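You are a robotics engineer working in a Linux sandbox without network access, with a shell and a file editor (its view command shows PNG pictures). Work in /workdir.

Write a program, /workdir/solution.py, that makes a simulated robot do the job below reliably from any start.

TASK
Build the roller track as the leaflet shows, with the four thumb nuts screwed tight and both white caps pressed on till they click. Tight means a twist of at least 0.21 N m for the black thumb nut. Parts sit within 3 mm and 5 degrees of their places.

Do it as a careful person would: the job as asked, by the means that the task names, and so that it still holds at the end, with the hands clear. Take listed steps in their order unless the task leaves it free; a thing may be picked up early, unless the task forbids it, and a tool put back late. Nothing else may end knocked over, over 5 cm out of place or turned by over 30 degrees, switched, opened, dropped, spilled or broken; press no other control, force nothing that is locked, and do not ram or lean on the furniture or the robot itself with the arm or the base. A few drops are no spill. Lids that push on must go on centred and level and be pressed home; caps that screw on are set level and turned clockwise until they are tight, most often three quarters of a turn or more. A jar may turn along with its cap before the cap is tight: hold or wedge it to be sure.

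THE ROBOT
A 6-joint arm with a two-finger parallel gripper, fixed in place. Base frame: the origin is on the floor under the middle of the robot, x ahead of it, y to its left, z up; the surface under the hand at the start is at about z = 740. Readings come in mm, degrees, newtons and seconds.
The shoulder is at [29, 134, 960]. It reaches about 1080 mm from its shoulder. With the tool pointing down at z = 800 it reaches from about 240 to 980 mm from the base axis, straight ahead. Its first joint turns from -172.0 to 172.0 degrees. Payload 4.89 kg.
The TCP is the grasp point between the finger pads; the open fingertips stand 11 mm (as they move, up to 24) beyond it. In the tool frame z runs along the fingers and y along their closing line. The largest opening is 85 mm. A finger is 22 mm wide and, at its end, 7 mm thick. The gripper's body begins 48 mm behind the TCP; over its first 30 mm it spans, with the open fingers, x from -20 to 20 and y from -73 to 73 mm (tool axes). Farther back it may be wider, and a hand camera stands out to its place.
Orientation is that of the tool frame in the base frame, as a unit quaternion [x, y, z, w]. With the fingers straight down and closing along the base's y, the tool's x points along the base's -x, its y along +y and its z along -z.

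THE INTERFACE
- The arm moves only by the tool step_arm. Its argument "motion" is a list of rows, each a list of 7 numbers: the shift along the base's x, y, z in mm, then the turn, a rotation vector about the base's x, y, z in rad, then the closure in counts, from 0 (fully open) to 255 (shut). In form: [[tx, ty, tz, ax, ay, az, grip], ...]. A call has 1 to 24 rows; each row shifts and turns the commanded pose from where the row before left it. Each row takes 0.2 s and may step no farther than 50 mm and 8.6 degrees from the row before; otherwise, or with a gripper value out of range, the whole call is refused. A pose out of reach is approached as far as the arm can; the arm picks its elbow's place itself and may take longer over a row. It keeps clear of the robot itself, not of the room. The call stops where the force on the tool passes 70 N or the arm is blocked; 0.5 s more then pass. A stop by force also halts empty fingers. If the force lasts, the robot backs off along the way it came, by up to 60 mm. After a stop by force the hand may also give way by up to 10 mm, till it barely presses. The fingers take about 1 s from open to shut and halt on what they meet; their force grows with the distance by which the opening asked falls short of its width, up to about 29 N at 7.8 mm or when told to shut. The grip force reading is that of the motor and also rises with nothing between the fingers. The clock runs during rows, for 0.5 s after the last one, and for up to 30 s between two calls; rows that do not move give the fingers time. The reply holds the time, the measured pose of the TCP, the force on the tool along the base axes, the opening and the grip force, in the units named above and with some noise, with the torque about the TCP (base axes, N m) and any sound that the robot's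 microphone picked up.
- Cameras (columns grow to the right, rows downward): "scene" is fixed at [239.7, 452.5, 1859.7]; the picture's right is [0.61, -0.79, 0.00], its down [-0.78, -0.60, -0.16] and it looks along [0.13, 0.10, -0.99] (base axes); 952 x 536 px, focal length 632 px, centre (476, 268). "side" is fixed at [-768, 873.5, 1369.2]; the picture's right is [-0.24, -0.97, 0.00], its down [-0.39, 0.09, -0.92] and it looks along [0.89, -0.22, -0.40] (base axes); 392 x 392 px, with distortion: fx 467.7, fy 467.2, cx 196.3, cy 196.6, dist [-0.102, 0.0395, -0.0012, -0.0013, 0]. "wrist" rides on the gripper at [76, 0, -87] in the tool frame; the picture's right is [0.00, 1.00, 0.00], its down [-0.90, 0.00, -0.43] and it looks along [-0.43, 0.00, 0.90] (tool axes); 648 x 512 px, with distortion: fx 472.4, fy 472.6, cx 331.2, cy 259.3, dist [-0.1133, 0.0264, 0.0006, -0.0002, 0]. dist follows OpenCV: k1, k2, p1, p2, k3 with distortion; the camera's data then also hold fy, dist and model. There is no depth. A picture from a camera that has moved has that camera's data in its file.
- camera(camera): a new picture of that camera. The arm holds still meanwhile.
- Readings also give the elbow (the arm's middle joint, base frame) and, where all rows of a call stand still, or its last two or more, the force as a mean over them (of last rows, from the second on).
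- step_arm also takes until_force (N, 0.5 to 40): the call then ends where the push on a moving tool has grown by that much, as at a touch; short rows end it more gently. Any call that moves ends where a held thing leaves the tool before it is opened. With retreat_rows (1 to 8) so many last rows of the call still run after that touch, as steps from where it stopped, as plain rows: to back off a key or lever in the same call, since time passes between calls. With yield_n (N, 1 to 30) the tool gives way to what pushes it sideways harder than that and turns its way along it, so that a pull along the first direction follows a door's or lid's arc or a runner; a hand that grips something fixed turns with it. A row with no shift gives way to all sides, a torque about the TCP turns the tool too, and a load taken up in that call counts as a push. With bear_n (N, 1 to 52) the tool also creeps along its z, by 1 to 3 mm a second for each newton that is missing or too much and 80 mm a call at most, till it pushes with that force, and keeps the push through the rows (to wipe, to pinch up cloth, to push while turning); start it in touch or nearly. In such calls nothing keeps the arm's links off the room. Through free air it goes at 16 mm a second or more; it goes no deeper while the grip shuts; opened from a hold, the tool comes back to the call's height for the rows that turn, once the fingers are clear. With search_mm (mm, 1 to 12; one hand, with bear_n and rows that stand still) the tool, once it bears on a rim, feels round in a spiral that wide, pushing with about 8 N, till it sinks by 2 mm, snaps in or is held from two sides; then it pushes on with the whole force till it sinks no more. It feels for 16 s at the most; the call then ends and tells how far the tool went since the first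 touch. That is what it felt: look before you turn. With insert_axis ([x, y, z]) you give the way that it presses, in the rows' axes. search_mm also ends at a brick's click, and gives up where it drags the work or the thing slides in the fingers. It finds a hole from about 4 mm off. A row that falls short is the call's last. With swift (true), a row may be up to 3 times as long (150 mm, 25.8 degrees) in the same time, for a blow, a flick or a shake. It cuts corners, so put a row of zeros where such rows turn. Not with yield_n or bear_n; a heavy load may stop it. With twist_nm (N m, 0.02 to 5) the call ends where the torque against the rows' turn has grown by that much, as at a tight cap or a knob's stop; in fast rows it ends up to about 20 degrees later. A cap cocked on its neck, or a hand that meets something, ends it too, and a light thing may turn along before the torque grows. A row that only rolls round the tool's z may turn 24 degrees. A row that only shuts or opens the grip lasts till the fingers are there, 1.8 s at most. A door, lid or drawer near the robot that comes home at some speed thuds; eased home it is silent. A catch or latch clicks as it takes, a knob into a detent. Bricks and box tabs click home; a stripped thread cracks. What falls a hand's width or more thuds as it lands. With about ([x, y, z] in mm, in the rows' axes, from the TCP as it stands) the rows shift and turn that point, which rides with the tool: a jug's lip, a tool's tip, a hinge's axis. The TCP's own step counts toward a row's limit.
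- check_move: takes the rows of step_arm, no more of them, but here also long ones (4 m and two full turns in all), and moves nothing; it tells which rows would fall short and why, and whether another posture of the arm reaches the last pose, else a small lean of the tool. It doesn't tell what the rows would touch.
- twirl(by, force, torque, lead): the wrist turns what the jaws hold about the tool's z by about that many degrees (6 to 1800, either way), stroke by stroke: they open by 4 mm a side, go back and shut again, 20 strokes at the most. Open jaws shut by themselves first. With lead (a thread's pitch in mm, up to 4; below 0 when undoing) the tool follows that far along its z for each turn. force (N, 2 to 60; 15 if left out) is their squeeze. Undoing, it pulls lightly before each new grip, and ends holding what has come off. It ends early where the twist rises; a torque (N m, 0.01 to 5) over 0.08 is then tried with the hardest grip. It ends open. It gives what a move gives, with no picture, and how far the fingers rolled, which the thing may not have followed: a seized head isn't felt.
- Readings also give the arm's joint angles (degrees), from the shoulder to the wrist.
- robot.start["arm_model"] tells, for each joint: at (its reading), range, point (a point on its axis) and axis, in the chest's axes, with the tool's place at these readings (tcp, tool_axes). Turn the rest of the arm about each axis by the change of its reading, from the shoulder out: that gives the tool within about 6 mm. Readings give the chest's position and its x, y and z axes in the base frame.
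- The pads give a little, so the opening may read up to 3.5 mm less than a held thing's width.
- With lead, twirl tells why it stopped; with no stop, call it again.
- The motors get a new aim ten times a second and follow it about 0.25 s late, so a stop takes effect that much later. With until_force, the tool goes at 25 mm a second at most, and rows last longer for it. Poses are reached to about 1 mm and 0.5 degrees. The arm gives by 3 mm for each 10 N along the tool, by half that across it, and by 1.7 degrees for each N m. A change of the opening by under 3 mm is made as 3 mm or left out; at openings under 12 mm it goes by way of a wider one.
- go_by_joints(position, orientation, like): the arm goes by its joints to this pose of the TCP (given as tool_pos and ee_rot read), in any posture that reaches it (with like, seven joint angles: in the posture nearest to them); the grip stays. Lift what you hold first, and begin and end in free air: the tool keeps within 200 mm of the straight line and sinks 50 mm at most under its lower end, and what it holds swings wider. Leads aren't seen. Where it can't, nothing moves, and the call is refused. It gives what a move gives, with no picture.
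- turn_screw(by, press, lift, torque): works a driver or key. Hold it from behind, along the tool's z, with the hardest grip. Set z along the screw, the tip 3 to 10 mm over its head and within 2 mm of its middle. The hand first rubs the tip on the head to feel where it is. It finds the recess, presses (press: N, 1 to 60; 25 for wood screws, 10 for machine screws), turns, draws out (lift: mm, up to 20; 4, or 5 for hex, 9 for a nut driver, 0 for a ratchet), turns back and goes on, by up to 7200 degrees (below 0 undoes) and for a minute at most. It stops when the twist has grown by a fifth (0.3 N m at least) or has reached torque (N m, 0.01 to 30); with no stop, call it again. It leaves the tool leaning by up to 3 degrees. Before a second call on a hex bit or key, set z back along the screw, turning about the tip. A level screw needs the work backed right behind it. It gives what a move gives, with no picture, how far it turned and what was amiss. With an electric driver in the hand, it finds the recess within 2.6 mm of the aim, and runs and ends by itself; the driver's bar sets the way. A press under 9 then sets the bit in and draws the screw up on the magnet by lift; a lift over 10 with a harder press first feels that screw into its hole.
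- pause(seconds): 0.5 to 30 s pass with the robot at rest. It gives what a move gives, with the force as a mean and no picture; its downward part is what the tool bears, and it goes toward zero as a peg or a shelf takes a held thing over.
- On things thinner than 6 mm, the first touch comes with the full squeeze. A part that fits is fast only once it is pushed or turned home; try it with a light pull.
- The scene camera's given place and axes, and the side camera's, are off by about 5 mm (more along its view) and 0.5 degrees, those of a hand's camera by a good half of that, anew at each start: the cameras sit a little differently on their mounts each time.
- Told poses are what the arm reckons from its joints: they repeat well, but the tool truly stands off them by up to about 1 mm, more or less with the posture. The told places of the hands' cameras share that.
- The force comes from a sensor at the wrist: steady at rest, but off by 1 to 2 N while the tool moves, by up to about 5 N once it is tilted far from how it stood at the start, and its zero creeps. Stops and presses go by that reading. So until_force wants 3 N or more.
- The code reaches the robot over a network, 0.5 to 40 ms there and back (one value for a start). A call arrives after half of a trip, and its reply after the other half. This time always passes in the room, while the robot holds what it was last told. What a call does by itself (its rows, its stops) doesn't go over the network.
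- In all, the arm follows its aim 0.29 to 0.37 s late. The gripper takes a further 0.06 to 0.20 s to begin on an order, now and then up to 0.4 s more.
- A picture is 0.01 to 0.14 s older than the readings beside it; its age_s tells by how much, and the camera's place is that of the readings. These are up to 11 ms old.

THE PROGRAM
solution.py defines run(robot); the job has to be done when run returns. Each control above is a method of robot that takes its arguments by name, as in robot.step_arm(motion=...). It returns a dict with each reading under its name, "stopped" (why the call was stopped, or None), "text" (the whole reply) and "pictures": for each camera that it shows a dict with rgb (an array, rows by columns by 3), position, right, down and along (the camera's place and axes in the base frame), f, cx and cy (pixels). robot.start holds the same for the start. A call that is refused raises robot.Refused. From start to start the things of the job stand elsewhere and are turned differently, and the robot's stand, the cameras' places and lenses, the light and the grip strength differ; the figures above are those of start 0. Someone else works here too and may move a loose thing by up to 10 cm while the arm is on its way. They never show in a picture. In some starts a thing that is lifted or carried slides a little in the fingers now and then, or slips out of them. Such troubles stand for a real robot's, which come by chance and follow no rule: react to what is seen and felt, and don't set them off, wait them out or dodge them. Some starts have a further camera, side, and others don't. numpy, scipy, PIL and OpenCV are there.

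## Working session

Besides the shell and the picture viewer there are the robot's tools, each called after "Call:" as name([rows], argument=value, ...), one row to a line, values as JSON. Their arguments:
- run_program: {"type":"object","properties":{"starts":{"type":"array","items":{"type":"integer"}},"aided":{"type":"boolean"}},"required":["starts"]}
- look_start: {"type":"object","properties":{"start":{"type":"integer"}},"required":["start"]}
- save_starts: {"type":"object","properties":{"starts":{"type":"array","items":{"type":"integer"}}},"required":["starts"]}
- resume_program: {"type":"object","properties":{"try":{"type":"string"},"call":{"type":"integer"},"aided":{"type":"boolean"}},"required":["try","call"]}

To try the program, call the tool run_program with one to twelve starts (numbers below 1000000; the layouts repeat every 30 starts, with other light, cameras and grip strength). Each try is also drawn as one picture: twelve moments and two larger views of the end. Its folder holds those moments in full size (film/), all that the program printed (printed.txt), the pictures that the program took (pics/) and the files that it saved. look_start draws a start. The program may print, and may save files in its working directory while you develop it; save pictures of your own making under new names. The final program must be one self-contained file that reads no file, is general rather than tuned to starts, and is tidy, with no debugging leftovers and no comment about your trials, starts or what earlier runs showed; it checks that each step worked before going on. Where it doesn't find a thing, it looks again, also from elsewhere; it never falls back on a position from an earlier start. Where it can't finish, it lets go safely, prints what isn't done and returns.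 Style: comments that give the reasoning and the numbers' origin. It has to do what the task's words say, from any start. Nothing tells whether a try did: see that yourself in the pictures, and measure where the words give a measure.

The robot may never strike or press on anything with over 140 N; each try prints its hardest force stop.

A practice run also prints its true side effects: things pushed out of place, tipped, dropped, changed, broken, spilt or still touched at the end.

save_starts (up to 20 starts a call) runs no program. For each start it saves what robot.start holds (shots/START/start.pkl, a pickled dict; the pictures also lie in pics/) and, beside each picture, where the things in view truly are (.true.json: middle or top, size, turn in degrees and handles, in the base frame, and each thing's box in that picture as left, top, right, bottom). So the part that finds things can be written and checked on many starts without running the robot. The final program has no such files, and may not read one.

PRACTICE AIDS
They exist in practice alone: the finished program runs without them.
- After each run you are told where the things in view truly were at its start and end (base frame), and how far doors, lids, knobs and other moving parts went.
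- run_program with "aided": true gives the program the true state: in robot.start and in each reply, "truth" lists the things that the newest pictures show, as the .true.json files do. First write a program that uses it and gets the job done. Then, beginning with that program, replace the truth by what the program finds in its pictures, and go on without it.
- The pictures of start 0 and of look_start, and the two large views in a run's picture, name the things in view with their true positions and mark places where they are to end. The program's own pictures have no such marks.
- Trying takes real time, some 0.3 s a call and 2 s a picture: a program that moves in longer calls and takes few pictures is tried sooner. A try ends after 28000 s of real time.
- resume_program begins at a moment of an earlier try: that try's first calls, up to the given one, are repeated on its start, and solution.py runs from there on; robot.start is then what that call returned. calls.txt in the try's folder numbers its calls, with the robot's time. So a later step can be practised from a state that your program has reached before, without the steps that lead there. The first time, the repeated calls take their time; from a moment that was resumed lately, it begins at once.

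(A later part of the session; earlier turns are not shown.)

```bash
cd /workdir && cat src/p5_bench.py
```

```text
# ---------------------------------------------------------------------------------------------
# The bench: where things are, and the ways between them
# ---------------------------------------------------------------------------------------------

def find_mat(view):
    """The plate's rough pose from a scene picture, and a score from 0 to 1: the green mat, with
    the plate as a gap in it, is sought as a pattern on the level of the table."""
    step, span = 5, np.arange(-1300, 1300, 5.0)
    grid = np.dstack([*np.meshgrid(span, span), np.full((len(span),) * 2, PLATE_OVER_FLOOR + MAT_Z)])
    green = sample(view.likeness("green"), view.project(grid))
    around = np.dstack(np.meshgrid(*[np.arange(-520, 521, step)] * 2))

    def match(yaw):
        x, y = np.moveaxis(around @ rotation(Z * yaw)[:2, :2], -1, 0)
        outside = np.maximum(np.abs(x) - MAT_X[1], np.abs(y - np.mean(MAT_Y)) - np.ptp(MAT_Y) / 2)
        pattern = np.select([(np.abs(x) < PLATE[0]) & (np.abs(y) < PLATE[1]), outside < 0, outside < 30], [-1, 1, -1])
        _, best, _, at = cv2.minMaxLoc(cv2.matchTemplate(green, pattern.astype(np.float32), cv2.TM_CCORR))
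        return best / (pattern > 0).sum(), yaw, span[at[0]] + 520, span[at[1]] + 520

    rough = max(map(match, range(0, 360, 6)))[1]
    score, yaw, x, y = max(map(match, range(rough - 4, rough + 5)))
    return Pose((x, y, PLATE_OVER_FLOOR), rotation(Z * yaw)), score


def calibrate(plate, views, z_spread):
    """Fits the plate's pose and the wrist camera's mount together to the edges of plate and mat.
    Views with different turns of the hand tell the two apart. Also gives the median miss in px."""
    outlines = ((rectangle((-PLATE[0], PLATE[0]), (-PLATE[1], PLATE[1]), 0), -1),
                (rectangle(MAT_X, MAT_Y, MAT_Z), 1))
    mount, moved = Pose(), np.zeros(10)
    for reach in (35, 20, 10, 5, 3, 2, 2):
        matches = []
        for view in views:
            view.set_mount(mount, 15 if reach > 5 else 5)
            for corners, green_inside in outlines:
                points, pixels, normals = along_line(view, plate, corners, 5)
                if reach > 3:
                    image, least = green_inside * view.likeness("green"), 0.12
                else:
                    image, least = view.rgb, 6
                found, _, good = find_edges(view, image, pixels, normals, reach, least)
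                if green_inside < 0:    # where the plate's side shows, its top edge is not the outline
                    outward = np.where(np.abs(points[:, :1]) > PLATE[0] - 0.01, X, Y) * np.sign(points)
                    good &= ((plate.inv()(view.pose.p) - points) * outward).sum(1) < -5
                matches.append((view, points[good], found[good], normals[good]))

        def changed(x):
            return plate.nudged(np.r_[x[:3], 0, 0, x[3]]), mount.nudged(x[4:])

        def residuals(x):
            there, camera = changed(x)
            return np.concatenate([((view.project(there(points), view.told @ camera) - found) * normals).sum(1)
                                   for view, points, found, normals in matches])

        # The mount is off by about 3 mm and 0.3 degrees; the table is level.
        step = solve(residuals, [50, 50, z_spread, 5, 3, 3, 3, 0.3, 0.3, 0.3], max(0.4, reach / 5), moved)
        misses = np.abs(residuals(step))
        (plate, mount), moved = changed(step), moved + step
    for view in views:
        view.set_mount(mount)
    return plate, mount, np.median(misses) if len(misses) > 500 else np.inf


def best_fit(kind, guesses, views, spread=(20, 20, 20, 30, 30, 30)):
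    """Fits each guess; gives the agreement and the pose of the one with the most evidence."""
    if kind.axis is not None:           # a spin about its own axis doesn't show
        spread = np.where(np.r_[0, 0, 0, kind.axis], 0.01, spread)
    poses = [fit(kind, guess, views, spread) for guess in guesses]
    (_, agreement), pose = max(((judge(kind, pose, views), pose) for pose in poses), key=lambda result: result[0])
    return agreement, pose


def squared(kind, pose):
    """The same pose with the part's y level if it is round, and its z not downward if it may be either."""
    x, _, z = pose.R.T
    if kind.axis is X:
        return Pose(pose.p, axes(x, unit(Z - x * x[2])))
    if kind.axis is Z and abs(z[2]) < 0.999:
        return Pose(pose.p, axes(Z, z))
    if kind in (BAR, STOP) and z[2] < -0.7:
        return pose.nudged(np.r_[0, 0, 0, 180 * X])
    return pose


def box_distance(points, pose, half):
    outside = np.abs((points - pose.p) @ pose.R) - half
    return np.linalg.norm(np.maximum(outside, 0), axis=1) + np.minimum(outside.max(1), 0)


class Part:
    def __init__(self, kind, pose):
        self.kind, self.pose, self.mounted, self.views = kind, pose, False, []


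class Bench:
    """What is known of the table, and the arm's ways and looks over it."""

    SAFE = 72                           # over the plate: 8 above the highest thing, a cap on its pin
    LEAFLET = unit(np.array([0, 1, -0.5]))      # it leans back by about 30 degrees, from y = 130 on

    def __init__(self, robot):
        self.robot, self.arm = robot, Arm(robot)
        self.plate, self.mount = None, Pose()
        self.parts, self.doubtful, self.fixtures = [], [], []
        self.held, self.grasp = None, None      # the part in the hand and its pose in the tool's frame

    # Ways

    def leaflet_gap(self, points, radii):
        local = self.plate.inv()(points)
        gap = ([0, 130, TABLE_Z] - local) @ self.LEAFLET
        return (np.maximum(gap, np.abs(local[:, 0]) - 320) - radii).min()

    def clearance(self, pose, opening, without=None):
        """The least distance from the hand to anything known."""
        points, radii = self.arm.balls(pose, opening)
        boxes = self.fixtures + [(part.pose, part.kind.half) for part in self.parts
                                 if part is not without and part is not self.held]
        near = [(at, half) for at, half in boxes if box_distance(pose.p[None], at, half)[0] < 330]
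        return min([self.leaflet_gap(points, radii)] + [(box_distance(points, *b) - radii).min() for b in near])

    def aloft(self, pose):
        """The nearest pose, turned alike, that is above everything, off the leaflet and in reach."""
        for _ in range(40):
            points, radii = self.arm.balls(pose, self.arm.opening)
            if self.held:
                points = np.vstack([points, (pose @ self.grasp)(self.held.kind.corners)])
                radii = np.append(radii, np.zeros(8))
            over_table = self.plate.inv()(points)[:, 1] + radii > MAT_Y[0] - 60
            low = self.plate.p[2] + self.SAFE - (points[:, 2] - radii)[over_table].min(initial=np.inf)
            near = 10 - self.leaflet_gap(points, radii)
            far = self.arm.wrist(pose.p, pose.R[:, 2])[2] - self.arm.STRETCH[1]
            if max(low, near, far) < 0.5:
                break
            pose = pose.shifted(max(low, 0) * Z - max(near, 0) * self.plate.R[:, 1]
                                + max(far, 0) * level(self.arm.hub - pose.p))
        return pose

    def travel(self, goal):
        """Up, across and down. The last joint's angle changes evenly, so it never winds up."""
        arm = self.arm
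        ends = [(pose.p, pose.R[:, 2], arm.roll(pose)) for pose in (arm.at, goal)]
        (p0, z0, roll0), (p1, z1, roll1) = ends
        n = int(max(np.linalg.norm(p1 - p0) / 38, np.hypot(roll1 - roll0, angle(z0, z1)) / 7)) + 1
        way = [self.aloft(arm.with_roll(p0 + t * (p1 - p0), unit(z0 + t * (z1 - z0)), roll0 + t * (roll1 - roll0)))
               for t in np.linspace(0, 1, n + 1)]
        arm.move(*way, goal, step=49)

    # Looks

    def look(self, target, distance, heading=0, slant=25):
        """A wrist picture of a point. heading is the way the camera faces, from straight out; slant
        its angle from the vertical (25 with the tool upright). The hand leans out as reach demands."""
        out = level(target - self.arm.hub)
        facing = rotation(Z * heading) @ out
        upright = rotation(np.cross(facing, Z) * (slant - 25)) @ axes(-facing, -Z)
        sight = CAMERA(unit(np.array([0, 0.08, 1])) * distance)     # a little off centre, away from the fingers
        for lean in range(0, 61, 4):
            R = rotation(np.cross(out, Z) * lean) @ upright
            pose = Pose(target - R @ sight, R)
            if self.arm.reaches(pose):
                break
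        self.arm.grip(85)
        self.travel(self.aloft(pose))
        return self.arm.picture(self.mount)

    def overview(self, heading=0):
        """Pictures that cover the mat and the table round it, each spot at least twice."""
        xs = (-480, -330, -170, 0, 170, 330)
        if self.plate.inv()(self.arm.at.p)[0] > 0:
            xs = xs[::-1]
        return [self.look(self.plate([x, -85, MAT_Z]), 430, heading, 15) for x in xs]

    def fingertip(self, point, heading):
        """The pose of the shut hand, upright if reach allows, whose lowest edge is at a point."""
        out = level(point - self.arm.hub)
        for lean in range(0, 45, 2):
            R = rotation(np.cross(out, Z) * lean) @ axes(-rotation(Z * heading) @ out, -Z)
            pose = Pose(point - tip_length(0) * R[:, 2], R)
            if self.arm.reaches(pose.shifted(30 * Z)):
                break
        return pose

    def find_plate(self):
        self.plate, score = find_mat(View(self.robot.start["pictures"]["scene"]))
        views = self.overview()
        for x, y, heading, slant in ((90, -10, -80, 20), (60, 20, -30, 35), (0, -30, 0, 5),
                                     (-60, 20, 30, 35), (-90, -10, 80, 20)):
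            views.append(self.look(self.plate([x, y, 0]), 260, heading, slant))
        self.plate, self.mount, miss = calibrate(self.plate, views, 5)
        if miss > 0.6:
            raise Trouble("the base plate was not found")
        # Pictures mix up the plate's height with the camera's; a light touch on it settles that.
        touch = self.fingertip(self.plate([0, -50, 0]), 0)
        self.arm.grip(0)
        self.travel(touch.shifted(25 * Z))
        if not self.arm.feel(touch.shifted(-8 * Z), 4):
            raise Trouble("the base plate is not where it was seen")
        self.arm.rest()
        self.plate.p[2] += self.arm.at.p[2] - touch.p[2]
        self.plate, self.mount, _ = calibrate(self.plate, views, 0.01)
        solids = [((-900, 900), (MAT_Y[0] - 40, 600), (TABLE_Z - 80, TABLE_Z)), (MAT_X, MAT_Y, (-60, MAT_Z)),
                  ((-PLATE[0], PLATE[0]), (-PLATE[1], PLATE[1]), (-60, 0))]
        posts = [(x * STUD_X, y * STUD_Y, STUD_TOP) for x in (1, -1) for y in (1, -1)]
        posts += [(STUD_X, y * PIN_Y, PIN_TOP) for y in (1, -1)]
        solids += [((x - 4, x + 4), (y - 4, y + 4), (0, top)) for x, y, top in posts]
        # The cradle's two wooden sides, 8 thick.
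        solids += [((x - 4, x + 4), (-210, 100), (MAT_Z, 5)) for x in (225, 385)]
        self.fixtures = [(self.plate @ Pose(np.mean(s, 1)), np.ptp(s, axis=1) / 2) for s in solids]
        return views

    def colour_map(self, kind, views, grid):
        """How much of a kind's colour the views show at each point of a grid, and where none sees it."""
        known = [part.pose(part.kind.points) for part in self.parts if part.mounted and part.kind is kind]
        if kind is NUT:                 # the plate is as black as a nut
            known.append(self.plate(box((-PLATE[0], PLATE[0]), (-PLATE[1], PLATE[1]), (MAT_Z, 0))))
        liked, seen = np.zeros((2, *grid.shape[:2]), np.float32)
        for view in views:
            likeness = view.likeness(kind.colour) * view.free
            for points in known:
                cv2.fillConvexPoly(likeness, cv2.convexHull(view.project(points).astype(np.int32)), 0)
            pixels = view.project(grid)
            liked += sample(likeness, pixels)
            seen += sample(view.free, pixels)
        return liked / np.maximum(seen, 1), seen == 0

    def sightings(self, kind, views, near=None):
        """(score, rough pose), best first, where the views show a kind's colour within its footprint
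        and not round it. The search covers the table, or 250 mm round the point `near`."""
        step = 2
        low, high = np.array([-760, -420]), np.array([560, 380])
        if near is not None:
            low, high = (self.plate.inv()(near)[:2] + side * 250 for side in (-1, 1))
        x, y = np.meshgrid(*(np.arange(a, b, step) for a, b in zip(low, high)))
        # Of a roller it is the upper side that looks like steel.
        middle = self.plate(np.dstack([x, y, np.full(x.shape, MAT_Z + kind.half[2])]))
        liked, unseen = self.colour_map(kind, views, middle + 9 * Z * (kind is ROLLER))
        length, width = (71, 11) if kind is ROLLER else kind.half[:2]
        span = np.arange(-int(length / step) - 6, int(length / step) + 7) * step
        around = np.dstack(np.meshgrid(span, span))
        scores, yaws = np.zeros((2, *x.shape))
        for yaw in [0] if kind.axis is Z else range(0, 180, 2 if length > 100 else 4):
            local = np.abs(around @ rotation(Z * yaw)[:2, :2])
            outside = np.linalg.norm(local, axis=-1) - width if kind.axis is Z else (local - [length, width]).max(-1)
            inner, rim = outside < 0, (outside > 5) & (outside < 10)
            score = (cv2.filter2D(liked, -1, inner / inner.sum())
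                     - cv2.filter2D(liked + unseen, -1, rim / rim.sum()))
            yaws[score > scores] = yaw
            scores = np.maximum(scores, score)
        scores[(y < MAT_Y[0] - 36) | (x < -660) | ((y > 125) & (np.abs(x) < 320))] = 0     # floor and leaflet
        found = []
        while len(found) < kind.count + 2 and scores.max() > (0.3 if kind.axis is Z else 0.48):
            at = np.unravel_index(scores.argmax(), scores.shape)
            pose = Pose(middle[at], self.plate.R @ rotation(Z * yaws[at]))
            found.append((scores[at], pose))
            scores[box_distance(middle.reshape(-1, 3), pose, kind.half).reshape(x.shape) < 7] = 0
        return found

    def survey(self, views=None):
        """Finds the loose parts anew. Weak sightings are kept apart, to be looked at if need be."""
        views = views or self.overview()
        self.parts, self.doubtful = [part for part in self.parts if part.mounted], []
        for kind in KINDS:
            missing = kind.count - sum(part.kind is kind for part in self.parts)
            for rank, (score, pose) in enumerate(self.sightings(kind, views) if missing else []):
                part = Part(kind, best_fit(kind, [pose], views, (8, 8, 3, 3, 3, 3))[1])
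                (self.parts if rank < missing and score > 0.55 else self.doubtful).append(part)

    def close_views(self, part):
        """Views from two sides. A long part is seen across, so that both its ends are in the picture."""
        if part.kind.half[0] < 50:
            return [self.look(part.pose.p, 215, heading) for heading in (-45, 0, 45)]
        out, along = level(part.pose.p - self.arm.hub), level(part.pose.R[:, 0])
        across = (np.degrees(np.arctan2(np.cross(out, along)[2], out @ along)) % 180) - 90
        reach = part.kind.half[0]
        return [self.look(part.pose.p + shift * reach * along, 120 + reach, across, slant)
                for shift, slant in ((-0.35, 28), (0.35, 5))]

    def inspect(self, part):
        """Measures a part from close by. Tells whether it is still about where it was thought to be."""
        kind = part.kind
        for _ in range(2):
            views = self.close_views(part)
            found = [pose for _, pose in self.sightings(kind, views, part.pose.p)]
            if not found:
                return False
            rough = min(found, key=lambda pose: np.linalg.norm(pose.p - part.pose.p))
            centred = np.linalg.norm((rough.p - part.pose.p)[:2]) < 25
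            part.pose = rough
            if centred:
                break
        score, pose = best_fit(kind, [rough @ Pose(R=lie) for lie in kind.lies], views)
        if kind is RAIL:                # four ways round share one outline, so let the notches alone decide
            flips = [pose @ Pose(R=flip) for flip in both(turns(X, 0, 180), END_FOR_END)]
            pose = max(flips, key=lambda flipped: judge(kind, flipped, views))
        part.pose, part.views = squared(kind, pose), views
        return score > 0.55

    def find(self, kind, order=lambda part: 0):
        """A loose part of this kind, freshly measured."""
        for attempt in range(3):
            if attempt:
                self.survey(self.overview(heading=(0, 25, -25)[attempt]))
            sure = sorted((part for part in self.parts if part.kind is kind and not part.mounted), key=order)
            for part in sure + [part for part in self.doubtful if part.kind is kind]:
                self.parts = [other for other in self.parts if other is not part]
                self.doubtful = [other for other in self.doubtful if other is not part]
                if self.inspect(part):
                    # It may have led to one that is listed already.
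                    self.parts = [other for other in self.parts if other.kind is not kind or other.mounted
                                  or np.linalg.norm(other.pose.p - part.pose.p) > 12] + [part]
                    return part
        raise Trouble(f"no loose {kind.name} is to be seen")
```

```bash
cd /workdir && cat src/p6_handling.py src/p7_job.py dev/harness.py dev/util.py L
```

```text
# ---------------------------------------------------------------------------------------------
# Taking parts up and putting them down
# ---------------------------------------------------------------------------------------------

def tilt(pose, up=Z):
    return angle(pose.R[:, 2], up)


def way_out(tool):
    """The direction in which the hand comes and goes: as near to straight up as the pads allow."""
    y = tool.R[:, 1]
    return unit(Z - y * y[2])


def grasps(kind, floors):
    """(cost, the tool's pose in the part's frame) for the ways to hold a part. floors lists, in the
    part's frame, each way that is up while it is held, and how far the pads must keep above its foot."""
    low, high = kind.band
    line = np.linspace(low, high, 15)[:, None] * Z
    pitches = range(-180, 180, 5) if kind.axis is Z else range(-40, 41, 10)
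    for pitch, side, along in itertools.product(pitches, (1, -1), kind.holds):
        z = rotation(Y * pitch) @ -Z
        if any(angle(-z, up) > 67 for up, _ in floors):     # flatter, the gripper's body meets the table
            continue
        x = np.cross(side * Y, z)
        middle = -side * along * X
        tip = middle + (low + high) / 2 * Z + ((high - low) / 2 + 1) * z
        for up, gap in floors * 2:
            tip += up * max(0, (kind.points @ up).min() + gap - (tip @ up - 11 * abs(x @ up)))
        covered = (((line + middle - tip) @ z < 0) & (np.abs((line + middle - tip) @ x) < 11)).mean()
        if covered > 0.3:
            cost = 30 * (1 - covered) + 0.5 * abs(along)
            yield cost, Pose(tip - tip_length(kind.width) * z, np.column_stack([x, side * Y, z]))


class Handling(Bench):
    HOVER = 50

    def hand_cost(self, tool, rise):
        """What speaks against this pose of the hand, or None where it or the pose above is out of reach."""
        if tilt(tool, -Z) > 67 or not (self.arm.reaches(tool) and self.arm.reaches(tool.shifted(rise * way_out(tool)))):
            return None
        return tilt(tool, -Z) + 0.04 * abs(self.arm.roll(tool)) + 0.1 * max(0, abs(self.arm.roll(tool)) - 120)

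    def room(self, tool, part, margins):
        """The first of the margins by which the jaws can stand wider than the part on their way in."""
        for margin in margins:
            if all(self.clearance(tool.shifted(h * way_out(tool)), part.kind.width + margin, part) > 1.5
                   for h in (0, 12, 30)):
                return margin
        return None

    def best_goal(self, part, grasp, goals, rise=HOVER + 15):
        """The best of the (cost, pose) goals for a part that is held so, or None."""
        options = [(cost, self.hand_cost(goal @ grasp, rise), goal) for cost, goal in goals]
        options = sorted(((cost + more, goal) for cost, more, goal in options if more is not None), key=lambda o: o[0])
        return next((option for option in options if self.room(option[1] @ grasp, part, (6,))), None)

    def plan(self, part, goals, gap=3):
        """The best (part's pose, grasp, margin) that also leads to one of the goals, or None."""
        options = []
        for spin in part.kind.alike:
            pose = part.pose @ Pose(R=spin)
            for cost, grasp in grasps(part.kind, [(pose.R[2], 3), (goals[0][1].R[2], gap)]):
                more = self.hand_cost(pose @ grasp, self.HOVER)
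                if more is not None:
                    options.append((cost + more, angle(-grasp.R[:, 2], goals[0][1].R[2]), pose, grasp))
        best, placings = (np.inf, None), {}
        for cost, least, pose, grasp in sorted(options, key=lambda option: option[0] + option[1]):
            if cost + least > best[0]:
                break
            key = tuple(np.round([*grasp.p, *grasp.R[:, 0]], 1))
            if placings.get(key, True) and (margin := self.room(pose @ grasp, part, (16, 11, 7))):
                if key not in placings:
                    placings[key] = self.best_goal(part, grasp, goals)
                if placings[key] and (total := cost + placings[key][0] + 16 - margin) < best[0]:
                    best = total, (pose, grasp, margin)
        return best[1]

    def ease(self, tool, force, way, stages=(12, 4, 0)):
        """Comes up to a pose against `way`, by feel and in stages, as the arm mends a small error
        only while it moves. Tells whether it touched something."""
        return any(self.arm.feel(tool.shifted(h * way), force, 4) for h in stages)

    def take(self, part, pose, grasp, margin):
        """Grips the part and lifts it a little."""
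        arm, kind = self.arm, part.kind
        way = way_out(pose @ grasp)
        self.travel((pose @ grasp).shifted(self.HOVER * way))
        view = arm.picture(self.mount)
        if judge(kind, fit(kind, pose, [view], (1,) * 6, (4, 3, 2)), [view])[1] < 0.45:
            raise Trouble(f"the {kind.name} is no longer where it was")
        arm.grip(kind.width + margin)
        arm.move((pose @ grasp).shifted(30 * way))
        if self.ease(pose @ grasp, 6, way, (8, 0)):
            arm.move(arm.at.shifted(self.HOVER * way))
            raise Trouble(f"the fingers met something on their way to the {kind.name}")
        arm.grip(0)
        if not self.holding(kind):
            self.let_go(kind)
            raise Trouble(f"the fingers missed the {kind.name}")
        # The pads turn the part square to them and bring it to their middle.
        held = arm.at.inv() @ pose
        middle = held(grasp.p * [1, 0, 0])
        held = held.turned(swing(held.R[:, 1], grasp.R[1]), middle)
        self.held, self.grasp = part, held.shifted(-held.p[1] * Y)
        arm.move(arm.at.shifted(self.HOVER * way), step=12)
        self.check_hold()

    def holding(self, kind):
        return -4.5 < self.arm.opening - kind.width < 2      # the pads give by up to 3.5

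    def check_hold(self):
        """Looks how the part sits in the fingers. It can only slide and turn in the plane of the pads."""
        kind, view = self.held.kind, self.arm.picture(self.mount)
        if self.holding(kind):
            spread = (0.01 if kind is BAR else 8, 0.3, 8, 0.2, 10, 0.1)
            guesses = [view.tool @ self.grasp]
            score, pose = best_fit(kind, guesses, [view], spread)
            if score > 0.45:
                self.grasp = view.tool.inv() @ pose
                return view
        raise Trouble(f"the {kind.name} is not in the fingers as it should be")

    def let_go(self, kind, margin=7):
        """Opens just enough and withdraws."""
        arm = self.arm
        if self.held:
            self.held.pose, self.held = arm.at @ self.grasp, None
        arm.grip(kind.width + margin)
        arm.move(arm.at.shifted(40 * way_out(arm.at)), step=15)

    def bring(self, goals, rise):
        """Carries the held part to `rise` over the best goal and looks at it again. Gives that goal."""
        option = self.best_goal(self.held, self.grasp.inv(), goals, rise)
        if option is None:
            raise Trouble(f"the {self.held.kind.name} can't be brought to its place as it is held")
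        goal = option[1]
        self.travel((goal @ self.grasp.inv()).shifted(rise * Z))
        self.check_hold()
        return goal


# ---------------------------------------------------------------------------------------------
# The leaflet's steps
# ---------------------------------------------------------------------------------------------

class Job(Handling):
    def goals(self, kind, x, y, z, yaw=0):
        place = self.plate @ Pose((x, y, z), rotation(Z * yaw))
        return [(0, place @ Pose(R=spin)) for spin in kind.alike]

    def fetch(self, kind, goals, order=lambda part: 0):
        part = self.find(kind, order)
        plan = self.plan(part, goals)
        if plan is None:
            raise Trouble(f"no way to take the {kind.name}")
        self.take(part, *plan)
        return part

    def onto_posts(self, kind, goals, top):
        part = self.fetch(kind, goals, lambda part: -self.plate.inv()(part.pose.p)[0])
        seat = self.plate.inv()(goals[0][1].p)[2] - kind.half[2]
        goal = self.bring(goals, top - seat + 22)
        tool = goal @ self.grasp.inv()
        rise = top - seat
        self.ease(tool, 5, Z, (rise + 12, rise + 3, rise - 8, -3))
        left = self.arm.at.p[2] - tool.p[2]
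        self.let_go(kind)
        part.mounted = True
        return left

    def roller(self, x):
        goals = self.goals(ROLLER, x, 0, 18, 90)
        part = self.fetch(ROLLER, goals, lambda part: self.plate.inv()(part.pose.p)[1])
        goal = self.bring(goals, 40)
        tool = goal @ self.grasp.inv()
        self.ease(tool, 5, Z, (25, 14, -8))
        left = self.arm.at.p[2] - tool.p[2]
        self.let_go(ROLLER)
        part.mounted = True
        return left

"""Development only: logs calls and fits, saves overlays and checkpoints."""
import sys; sys.path.insert(0,'/workdir/dev')
import util
from util import *
import traceback, copy
LOG=open('log.txt','w',buffering=1)
STATE={'n':0,'job':None,'t':0,'img':0}
def log(*a): print(*a,file=LOG)
def loc(p):
    j=STATE['job']; return j.plate.inv()(p) if j is not None and j.plate is not None else np.array(p)
def ploc(pose):
    j=STATE['job']; q=j.plate.inv()@pose; return f'{q.p} {rotation_vector(q.R)}'
class Spy:
    def __init__(s,robot): s._r=robot; s.start=robot.start; s.Refused=robot.Refused
    def __getattr__(s,name):
        f=getattr(s._r,name)
        def call(**kw):
            r=f(**kw); STATE['n']+=1
            if 'tool_pos' in r:
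                STATE['t']=r.get('clock',0); STATE['last']=r
                o={k:v for k,v in kw.items() if k!='motion'}
                j=STATE['job']; R=j.plate.R if j is not None and j.plate is not None else np.eye(3)
                extra=[l for l in r['text'].split('\n') if not l.startswith(('clock','tool_pos','ee_rot','ft_','opening','grip_force','joint angles','elbow','chest','joints allow','mean force'))]
                log(f"   #{STATE['n']} t{r['clock']:.0f} {name if name!='step_arm' else len(kw['motion'])} {o or ''} at {loc(r['tool_pos']).round(1)} F {(np.array(r.get('mean force',r['ft_force']))@R).round(1)} T {(np.array(r['ft_torque'])@R)} op {r['opening']} {r['stopped'] or ''} {' | '.join(extra)[:300]}")
            elif name=='camera' and kw['camera']=='wrist':
                STATE['pic']=STATE['n']
            return r
        return call
def dump(tag,kind,pose,views):
    STATE['img']+=1; os.makedirs('fits',exist_ok=True)
    ims=[overlay(v,kind,pose,420,half=min(330,np.ptp(v.project(pose(kind.points)),axis=0).max()/2+25)) for v in views[:4]]
    save(f"fits/{STATE['n']:04d}_{tag}.jpg",ims,len(ims))
_bf=util.best_fit
def best_fit_(kind,guesses,views,*a,**k):
    sc,pose=_bf(kind,guesses,views,*a,**k); who=sys._getframe(1).f_code.co_name
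    if who not in('survey','<listcomp>'):
        d=guesses[0].inv()@pose
        log(f'  fit[{who}] {kind.name} {sc:.2f} {ploc(pose)} d={d.p} {rotation_vector(d.R)}'); dump(who,kind,pose,views)
    return sc,pose
util.best_fit=best_fit_
def trace(cls,name,after=None):
    f=getattr(cls,name)
    def g(self,*a,**k):
        t0=time.time(); log(f'> {name}',*[getattr(x,'name',None) or (x.kind.name if isinstance(x,Part) else x if isinstance(x,(int,float,str)) else '') for x in a])
        try: r=f(self,*a,**k)
        except Trouble as e: log(f'! {name}: {e}'); raise
        if after: log(f'< {name} [{time.time()-t0:.1f}s]',after(self,r,*a))
        return r
    setattr(cls,name,g)
trace(Bench,'find_plate',lambda s,r:f'{s.plate.p@rotation(-45*Z)} {rotation_vector(s.plate.R)} mount {s.mount.p} {rotation_vector(s.mount.R)}')
trace(Bench,'survey',lambda s,r,*a:'\n'+'\n'.join(f"     {'?' if p in s.doubtful else 'M' if p.mounted else ' '} {p.kind.name} {ploc(p.pose)}" for p in s.parts+s.doubtful))
trace(Handling,'plan',lambda s,r,*a: None if r is None else f'tool {loc((r[0]@r[1]).p)} tilt {tilt(r[0]@r[1],-Z):.0f} roll {s.arm.roll(r[0]@r[1]):.0f} pitch {tilt(r[1],-Z):.0f} grasp {r[1].p} margin {r[2]}')
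for n in ('take','bring','let_go'): trace(Handling,n)
def checkpoint(job,name):
    P=lambda p:(p.p,p.R); ix=lambda k:KINDS.index(k)
    d=dict(n=STATE['n'],plate=P(job.plate),mount=P(job.mount),closure=job.arm.closure,hub=job.arm.hub,fixtures=[(P(a),b) for a,b in job.fixtures],
        parts=[(ix(p.kind),P(p.pose),p.mounted,p is job.held) for p in job.parts],doubtful=[(ix(p.kind),P(p.pose)) for p in job.doubtful],grasp=job.grasp and P(job.grasp),last={k:v for k,v in STATE['last'].items() if k!='pictures'})
    pickle.dump(d,open(f'cp_{name}.pk','wb')); log(f"=== checkpoint {name} after call {STATE['n']}")
def restore(robot,f,cls=None):
    d=pickle.load(open(f,'rb')); spy=Spy(robot); STATE['last']=d['last']
    spy.start={**d['last'],'chest position':np.zeros(3),'arm_model':{'point':[d['hub']]}}
    job=(cls or Job)(spy); STATE['job']=job; STATE['n']=d['n']
    job.plate,job.mount=Pose(*d['plate']),Pose(*d['mount']); job.arm.closure=d['closure']; job.fixtures=[(Pose(*a),b) for a,b in d['fixtures']]
    for k,p,m,h in d['parts']:
        part=Part(KINDS[k],Pose(*p)); part.mounted=m; job.parts.append(part)
        if h: job.held=part
    job.doubtful=[Part(KINDS[k],Pose(*p)) for k,p in d['doubtful']]; job.grasp=d['grasp'] and Pose(*d['grasp'])
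    return job
def begin(robot):
    job=Job(Spy(robot)); STATE['job']=job; return job
def snap(job,name,cam='scene'):
    cv2.imwrite(name+'.png',job.robot.camera(camera=cam)['pictures'][cam]['rgb'][...,::-1])
import pickle,sys,glob,json,time,os
for _f in sorted(glob.glob('/workdir/src/p*.py')): exec(compile(open(_f).read(),_f,'exec'))
np.set_printoptions(suppress=True,precision=2,linewidth=200)
def load(f,opening=85.2,mount=Pose()):
    p,r=pickle.load(open(f,'rb')); return View(p,opening,mount)
def canvas(v,sc=2,g=0.7):
    return cv2.resize((255*(v.rgb[...,::-1]/255)**g).astype(np.uint8),None,fx=sc,fy=sc,interpolation=cv2.INTER_CUBIC)
def dots(im,q,col,sc=2,r=1):
    for x,y in q:
        if abs(x)<2000 and abs(y)<2000: cv2.circle(im,(int(((x+.5)*sc-.5)*16),int(((y+.5)*sc-.5)*16)),r*16,col,-1,cv2.LINE_AA,4)
def save(f,ims,cols,flip=True):
    ims=[np.ascontiguousarray(i[::-1,::-1]) if flip else i for i in ims]
    while len(ims)%cols: ims.append(ims[0]*0)
    cv2.imwrite(f,np.vstack([np.hstack(ims[i:i+cols]) for i in range(0,len(ims),cols)]))
def truth(s): return json.load(open(f'/workdir/shots/{s%30}/pics/000_scene.true.json'))['things']
def overlay(v,kind,pose,size=400,half=None,at=None,lines=True):
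    q=v.project(pose(kind.points)); c=(q.max(0)+q.min(0))/2 if at is None else v.project(pose(at)); h=half or np.ptp(q,axis=0).max()/2+12
    sc=size/(2*h); M=np.array([[sc,0,size/2-sc*c[0]],[0,sc,size/2-sc*c[1]]])
    im=(255*(v.rgb[...,::-1]/255)**0.6); im=(im*(0.6+0.4*v.free[...,None])).astype(np.uint8); im=cv2.warpAffine(im,M,(size,size),flags=cv2.INTER_CUBIC)
    if lines:
      for sort,P,px,n,f,seen,good in match_lines(v,kind,pose,3):
        dots(im,px@M[:,:2].T+M[:,2],(0,0,255) if sort!='crease' else (255,0,255),1)
    return im
#!/bin/bash
# latest run's log for a start
d=$(ls -d /workdir/runs/*_start${1:-*} | tail -1); echo $d >&2; cat $d/log.txt
```

```bash
cd /workdir && ls runs runs/008* | head -80; cat solution.py; grep -n "" runs/008*/log.txt | sed -n 1,60p | cut -c1-220
```

```text
runs:
003_start0
004_start0
004_start1
004_start10
004_start12
004_start16
004_start20
004_start21
004_start25
004_start27
004_start3
004_start7
004_start9
005_start0
006_start0
007_start8
008_start8
009_start8

runs/008_start8:
calls.txt
cp_rails.pk
cp_survey.pk
film
film.png
fits
log.txt
pics
printed.txt
solution.py
import sys; sys.path.insert(0,'/workdir/dev')
from harness import *
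def run(robot):
    job=begin(robot); arm=job.arm; rng=np.random.default_rng(1)
    job.plate,_=find_mat(View(robot.start['pictures']['scene']))
    aim=arm.at
    def go(pose,step,still=0,**o):
        nonlocal aim
        arm.at=aim; arm.send(arm.rows([pose],step)+[np.zeros(6)]*still,**o); aim=pose
    def err():
        v=arm.picture(Pose()); return np.r_[v.tool.p-aim.p,rotation_vector(v.tool.R@aim.R.T)]
    E={k:[] for k in 'ABCDE'}
    for i in range(10):
        p=job.plate([rng.uniform(-150,150),rng.uniform(-100,50),160]); R=axes(-rotation(Z*rng.uniform(-90,90))@level(p),-Z)
        go(Pose(p,R),45,1); E['A'].append(err())
        go(aim.shifted(-10*Z),4,until_force=5); E['B'].append(err())
        go(aim.shifted(-8*Z),1); E['C'].append(err())
        go(aim.shifted(-20*Z),10); E['D'].append(err())
        go(aim.shifted(-10*Z),2,2); E['E'].append(err())
    for k,v in E.items(): log('RES',k,np.mean(v,0),np.std(v,0)); 
    for i in range(10): log('SEQ',*[E[k][i][[0,1,2,5]] for k in E])
1:> find_plate
2:   #1 t3 8  at [ 296.8 -165.3  291. ] F [-0.4  0.6  0.2] T [-0.02 -0.01  0.01] op 85.3  
3:   #3 t5 7  at [ 158.1 -172.3  291.5] F [-0.4  0.9  0.3] T [-0.08  0.04  0.  ] op 85.3  
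4:   #5 t7 7  at [  13.3 -171.8  291.4] F [-0.6  1.1  0.4] T [-0.13  0.01 -0.02] op 85.3  
5:   #7 t9 7  at [-134.3 -164.   290.8] F [-0.5  1.2  0.6] T [-0.17  0.04 -0.03] op 85.3  
6:   #9 t11 7  at [-278.5 -156.6  291.9] F [-0.5  1.1  0.8] T [-0.13 -0.   -0.01] op 85.3  
7:   #11 t13 7  at [-418.8 -147.3  290.7] F [-0.5  1.   0.9] T [-0.14  0.06 -0.03] op 85.3  
8:   #13 t19 24  at [-34.1 -39.9 168.4] F [-0.1 -0.1  0.6] T [ 0.01 -0.04  0.01] op 85.3  
9:   #14 t21 7  at [ 48.4 -16.1 142.7] F [-0.2  0.1 -0.1] T [ 0.02 -0.06  0.  ] op 85.3  
10:   #16 t24 11  at [ 25.  -48.6 126.7] F [-0.1 -0.2  0. ] T [ 0.08 -0.01  0.01] op 85.3  
11:   #18 t26 10  at [ -0.3 -34.5 148. ] F [0.2 1.7 0.6] T [-0.22  0.05 -0.01] op 85.3  
12:   #20 t29 10  at [ -7.8 -36.9 127.7] F [-0.5 -0.7 -0.4] T [ 0.13 -0.08 -0.02] op 85.3  
13:   #22 t31 10  at [-49.6  -5.5 142.3] F [-0.   0.2 -0. ] T [-0.03 -0.01  0.01] op 85.3  
14:   #24 t34 2  at [-49.2  -7.4 140.5] F [-0.1  0.2 -0.1] T [-0.03  0.01 -0.01] op 0.0  
15:   #25 t38 15  at [  0.7 -49.7  48.7] F [-0.2  0.4  0.3] T [-0.06 -0.01  0.02] op 0.0  
16:   #26 t42 17 {'until_force': 4} at [  0.6 -50.2  22.5] F [-0.4 -0.   1.1] T [-0.04 -0.06  0.  ] op 0.0 stopped in row 16: the force on the tool changed by as much as was asked; the commanded pose now lies on the row'
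17:   #27 t43 2  at [  0.5 -50.2  22.6] F [-0.1  0.2  0.7] T [ 0.04 -0.01  0.01] op 0.0  
18:< find_plate [27.3s] [-49.87 708.94 766.23] [  0.   0. -45.] mount [-2.74  2.25  3.88] [ 0.02 -0.18 -0.34]
19:> survey 
20:< survey [18.2s] 
21:       rail [-275.08  -55.4    -1.29] [ 0.36  0.32 89.99]
22:       rail [-219.98  -55.28   -1.49] [ 0.14 -0.11 89.97]
23:       guide bar [-330.16  -50.44   -5.32] [ 0.83  0.82 90.  ]
24:       guide bar [-404.12  -67.44   -5.24] [  1.1    1.23 102.77]
25:       end stop [ 134.05 -128.35    9.36] [ -0.31  -0.22 169.04]
26:       roller [ 305.4  -192.16   -1.05] [0.   0.59 0.01]
27:       roller [305.38  85.52  -0.33] [0.01 0.37 2.12]
28:       roller [305.33  28.7   -0.63] [-0.    0.73  0.42]
29:       roller [ 305.45 -136.92   -0.99] [0.   0.61 0.06]
30:       roller [305.34 -81.84  -0.7 ] [-0.    0.6   0.21]
31:       roller [305.29 -26.46  -0.91] [-0.01  0.87  0.59]
32:       thumb nut [ 171.96 -182.24   -6.16] [0.38 0.5  0.03]
33:       thumb nut [ -37.05 -133.26   -5.66] [ 2.87 -2.49 -0.13]
34:       thumb nut [ -46.18 -192.4    -5.86] [-0.8  -0.7   0.21]
35:       thumb nut [-162.81 -150.4     3.28] [ 0.45 -0.82 -0.22]
36:       cap [  30.91 -146.28   -5.31] [0.58 0.22 0.28]
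37:       cap [  90.85 -176.23   -5.3 ] [0.06 0.49 0.22]
38:     ? thumb nut [246.26 -24.45   0.17] [-1.61 -0.61 -2.71]
39:     ? thumb nut [ 368.64 -191.06   -8.22] [-0.3  -0.03 -0.1 ]
40:     ? cap [373.88 -79.3   -4.71] [0.33 0.51 0.01]
41:     ? cap [ 374.   -136.51   -4.46] [ 0.75  0.21 -0.07]
42:=== checkpoint survey after call 27
43:   #28 t64 2  at [  0.4 -50.1  24.3] F [-0.2  0.2  0.4] T [-0.05 -0.02  0.01] op 85.3  
44:   #29 t69 24  at [-152.7 -106.3  144.4] F [-0.3  0.1 -0.2] T [-0.04 -0.04  0.01] op 85.3  
45:   #31 t71 7  at [-215.    -3.   158.5] F [0.3 1.4 1.1] T [-0.14  0.1  -0.05] op 85.3  
46:  fit[inspect] rail 0.81 [-220.35  -55.5    -2.01] [ 0.3  -0.03 89.99] d=[-0.22  0.36 -0.01] [ 0.18 -0.21 -0.01]
47:> plan rail 
48:< plan [0.0s] tool [-220.29  -55.56   15.41] tilt 0 roll 16 pitch 0 grasp [ 0.    0.   17.43] margin 16
49:> take rail   16
50:   #33 t77 16  at [-219.3  -55.3   66.2] F [-0.2  0.4  0. ] T [-0.06 -0.04  0.01] op 85.3  
51:   #35 t78 2  at [-219.3  -55.4   66.2] F [-0.2  0.5  0.2] T [-0.07 -0.    0.01] op 34.5  
52:   #36 t80 2  at [-220.5  -55.1   45.5] F [-0.3  0.3  0.4] T [-0.04 -0.05  0.02] op 34.5  
53:   #37 t81 6 {'until_force': 6} at [-220.5  -55.1   22.8] F [-0.4  0.4  0.4] T [-0.04 -0.04  0.01] op 34.5  
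54:   #38 t82 2 {'until_force': 6} at [-220.3  -56.1   15.6] F [-0.1  0.4  0.2] T [-0.04 -0.01  0.02] op 34.5  
55:   #39 t84 2  at [-220.2  -56.    15.6] F [-0.1  0.4  0.4] T [-0.05 -0.04  0.  ] op 18.0  
56:   #40 t86 6  at [-220.2  -56.6   65.6] F [-0.5 -0.1 -1.4] T [ 0.01 -0.07 -0.02] op 18.0  
57:  fit[check_hold] rail 0.88 [-220.08  -56.05   48.62] [ 0.12 -0.23 89.99] d=[-0.25  0.38  0.82] [-0.02  0.09 -0.09]
58:> bring  71.0
59:   #42 t90 19  at [ 0.8 85.  99.7] F [-0.6 -0.4 -1.4] T [ 0.06 -0.1   0.  ] op 18.0  
60:  fit[check_hold] rail 0.88 [ 0.01 84.79 82.09] [ -0.58   0.29 179.8 ] d=[ 0.79  0.03 -0.73] [-0.    0.22  0.01]
```

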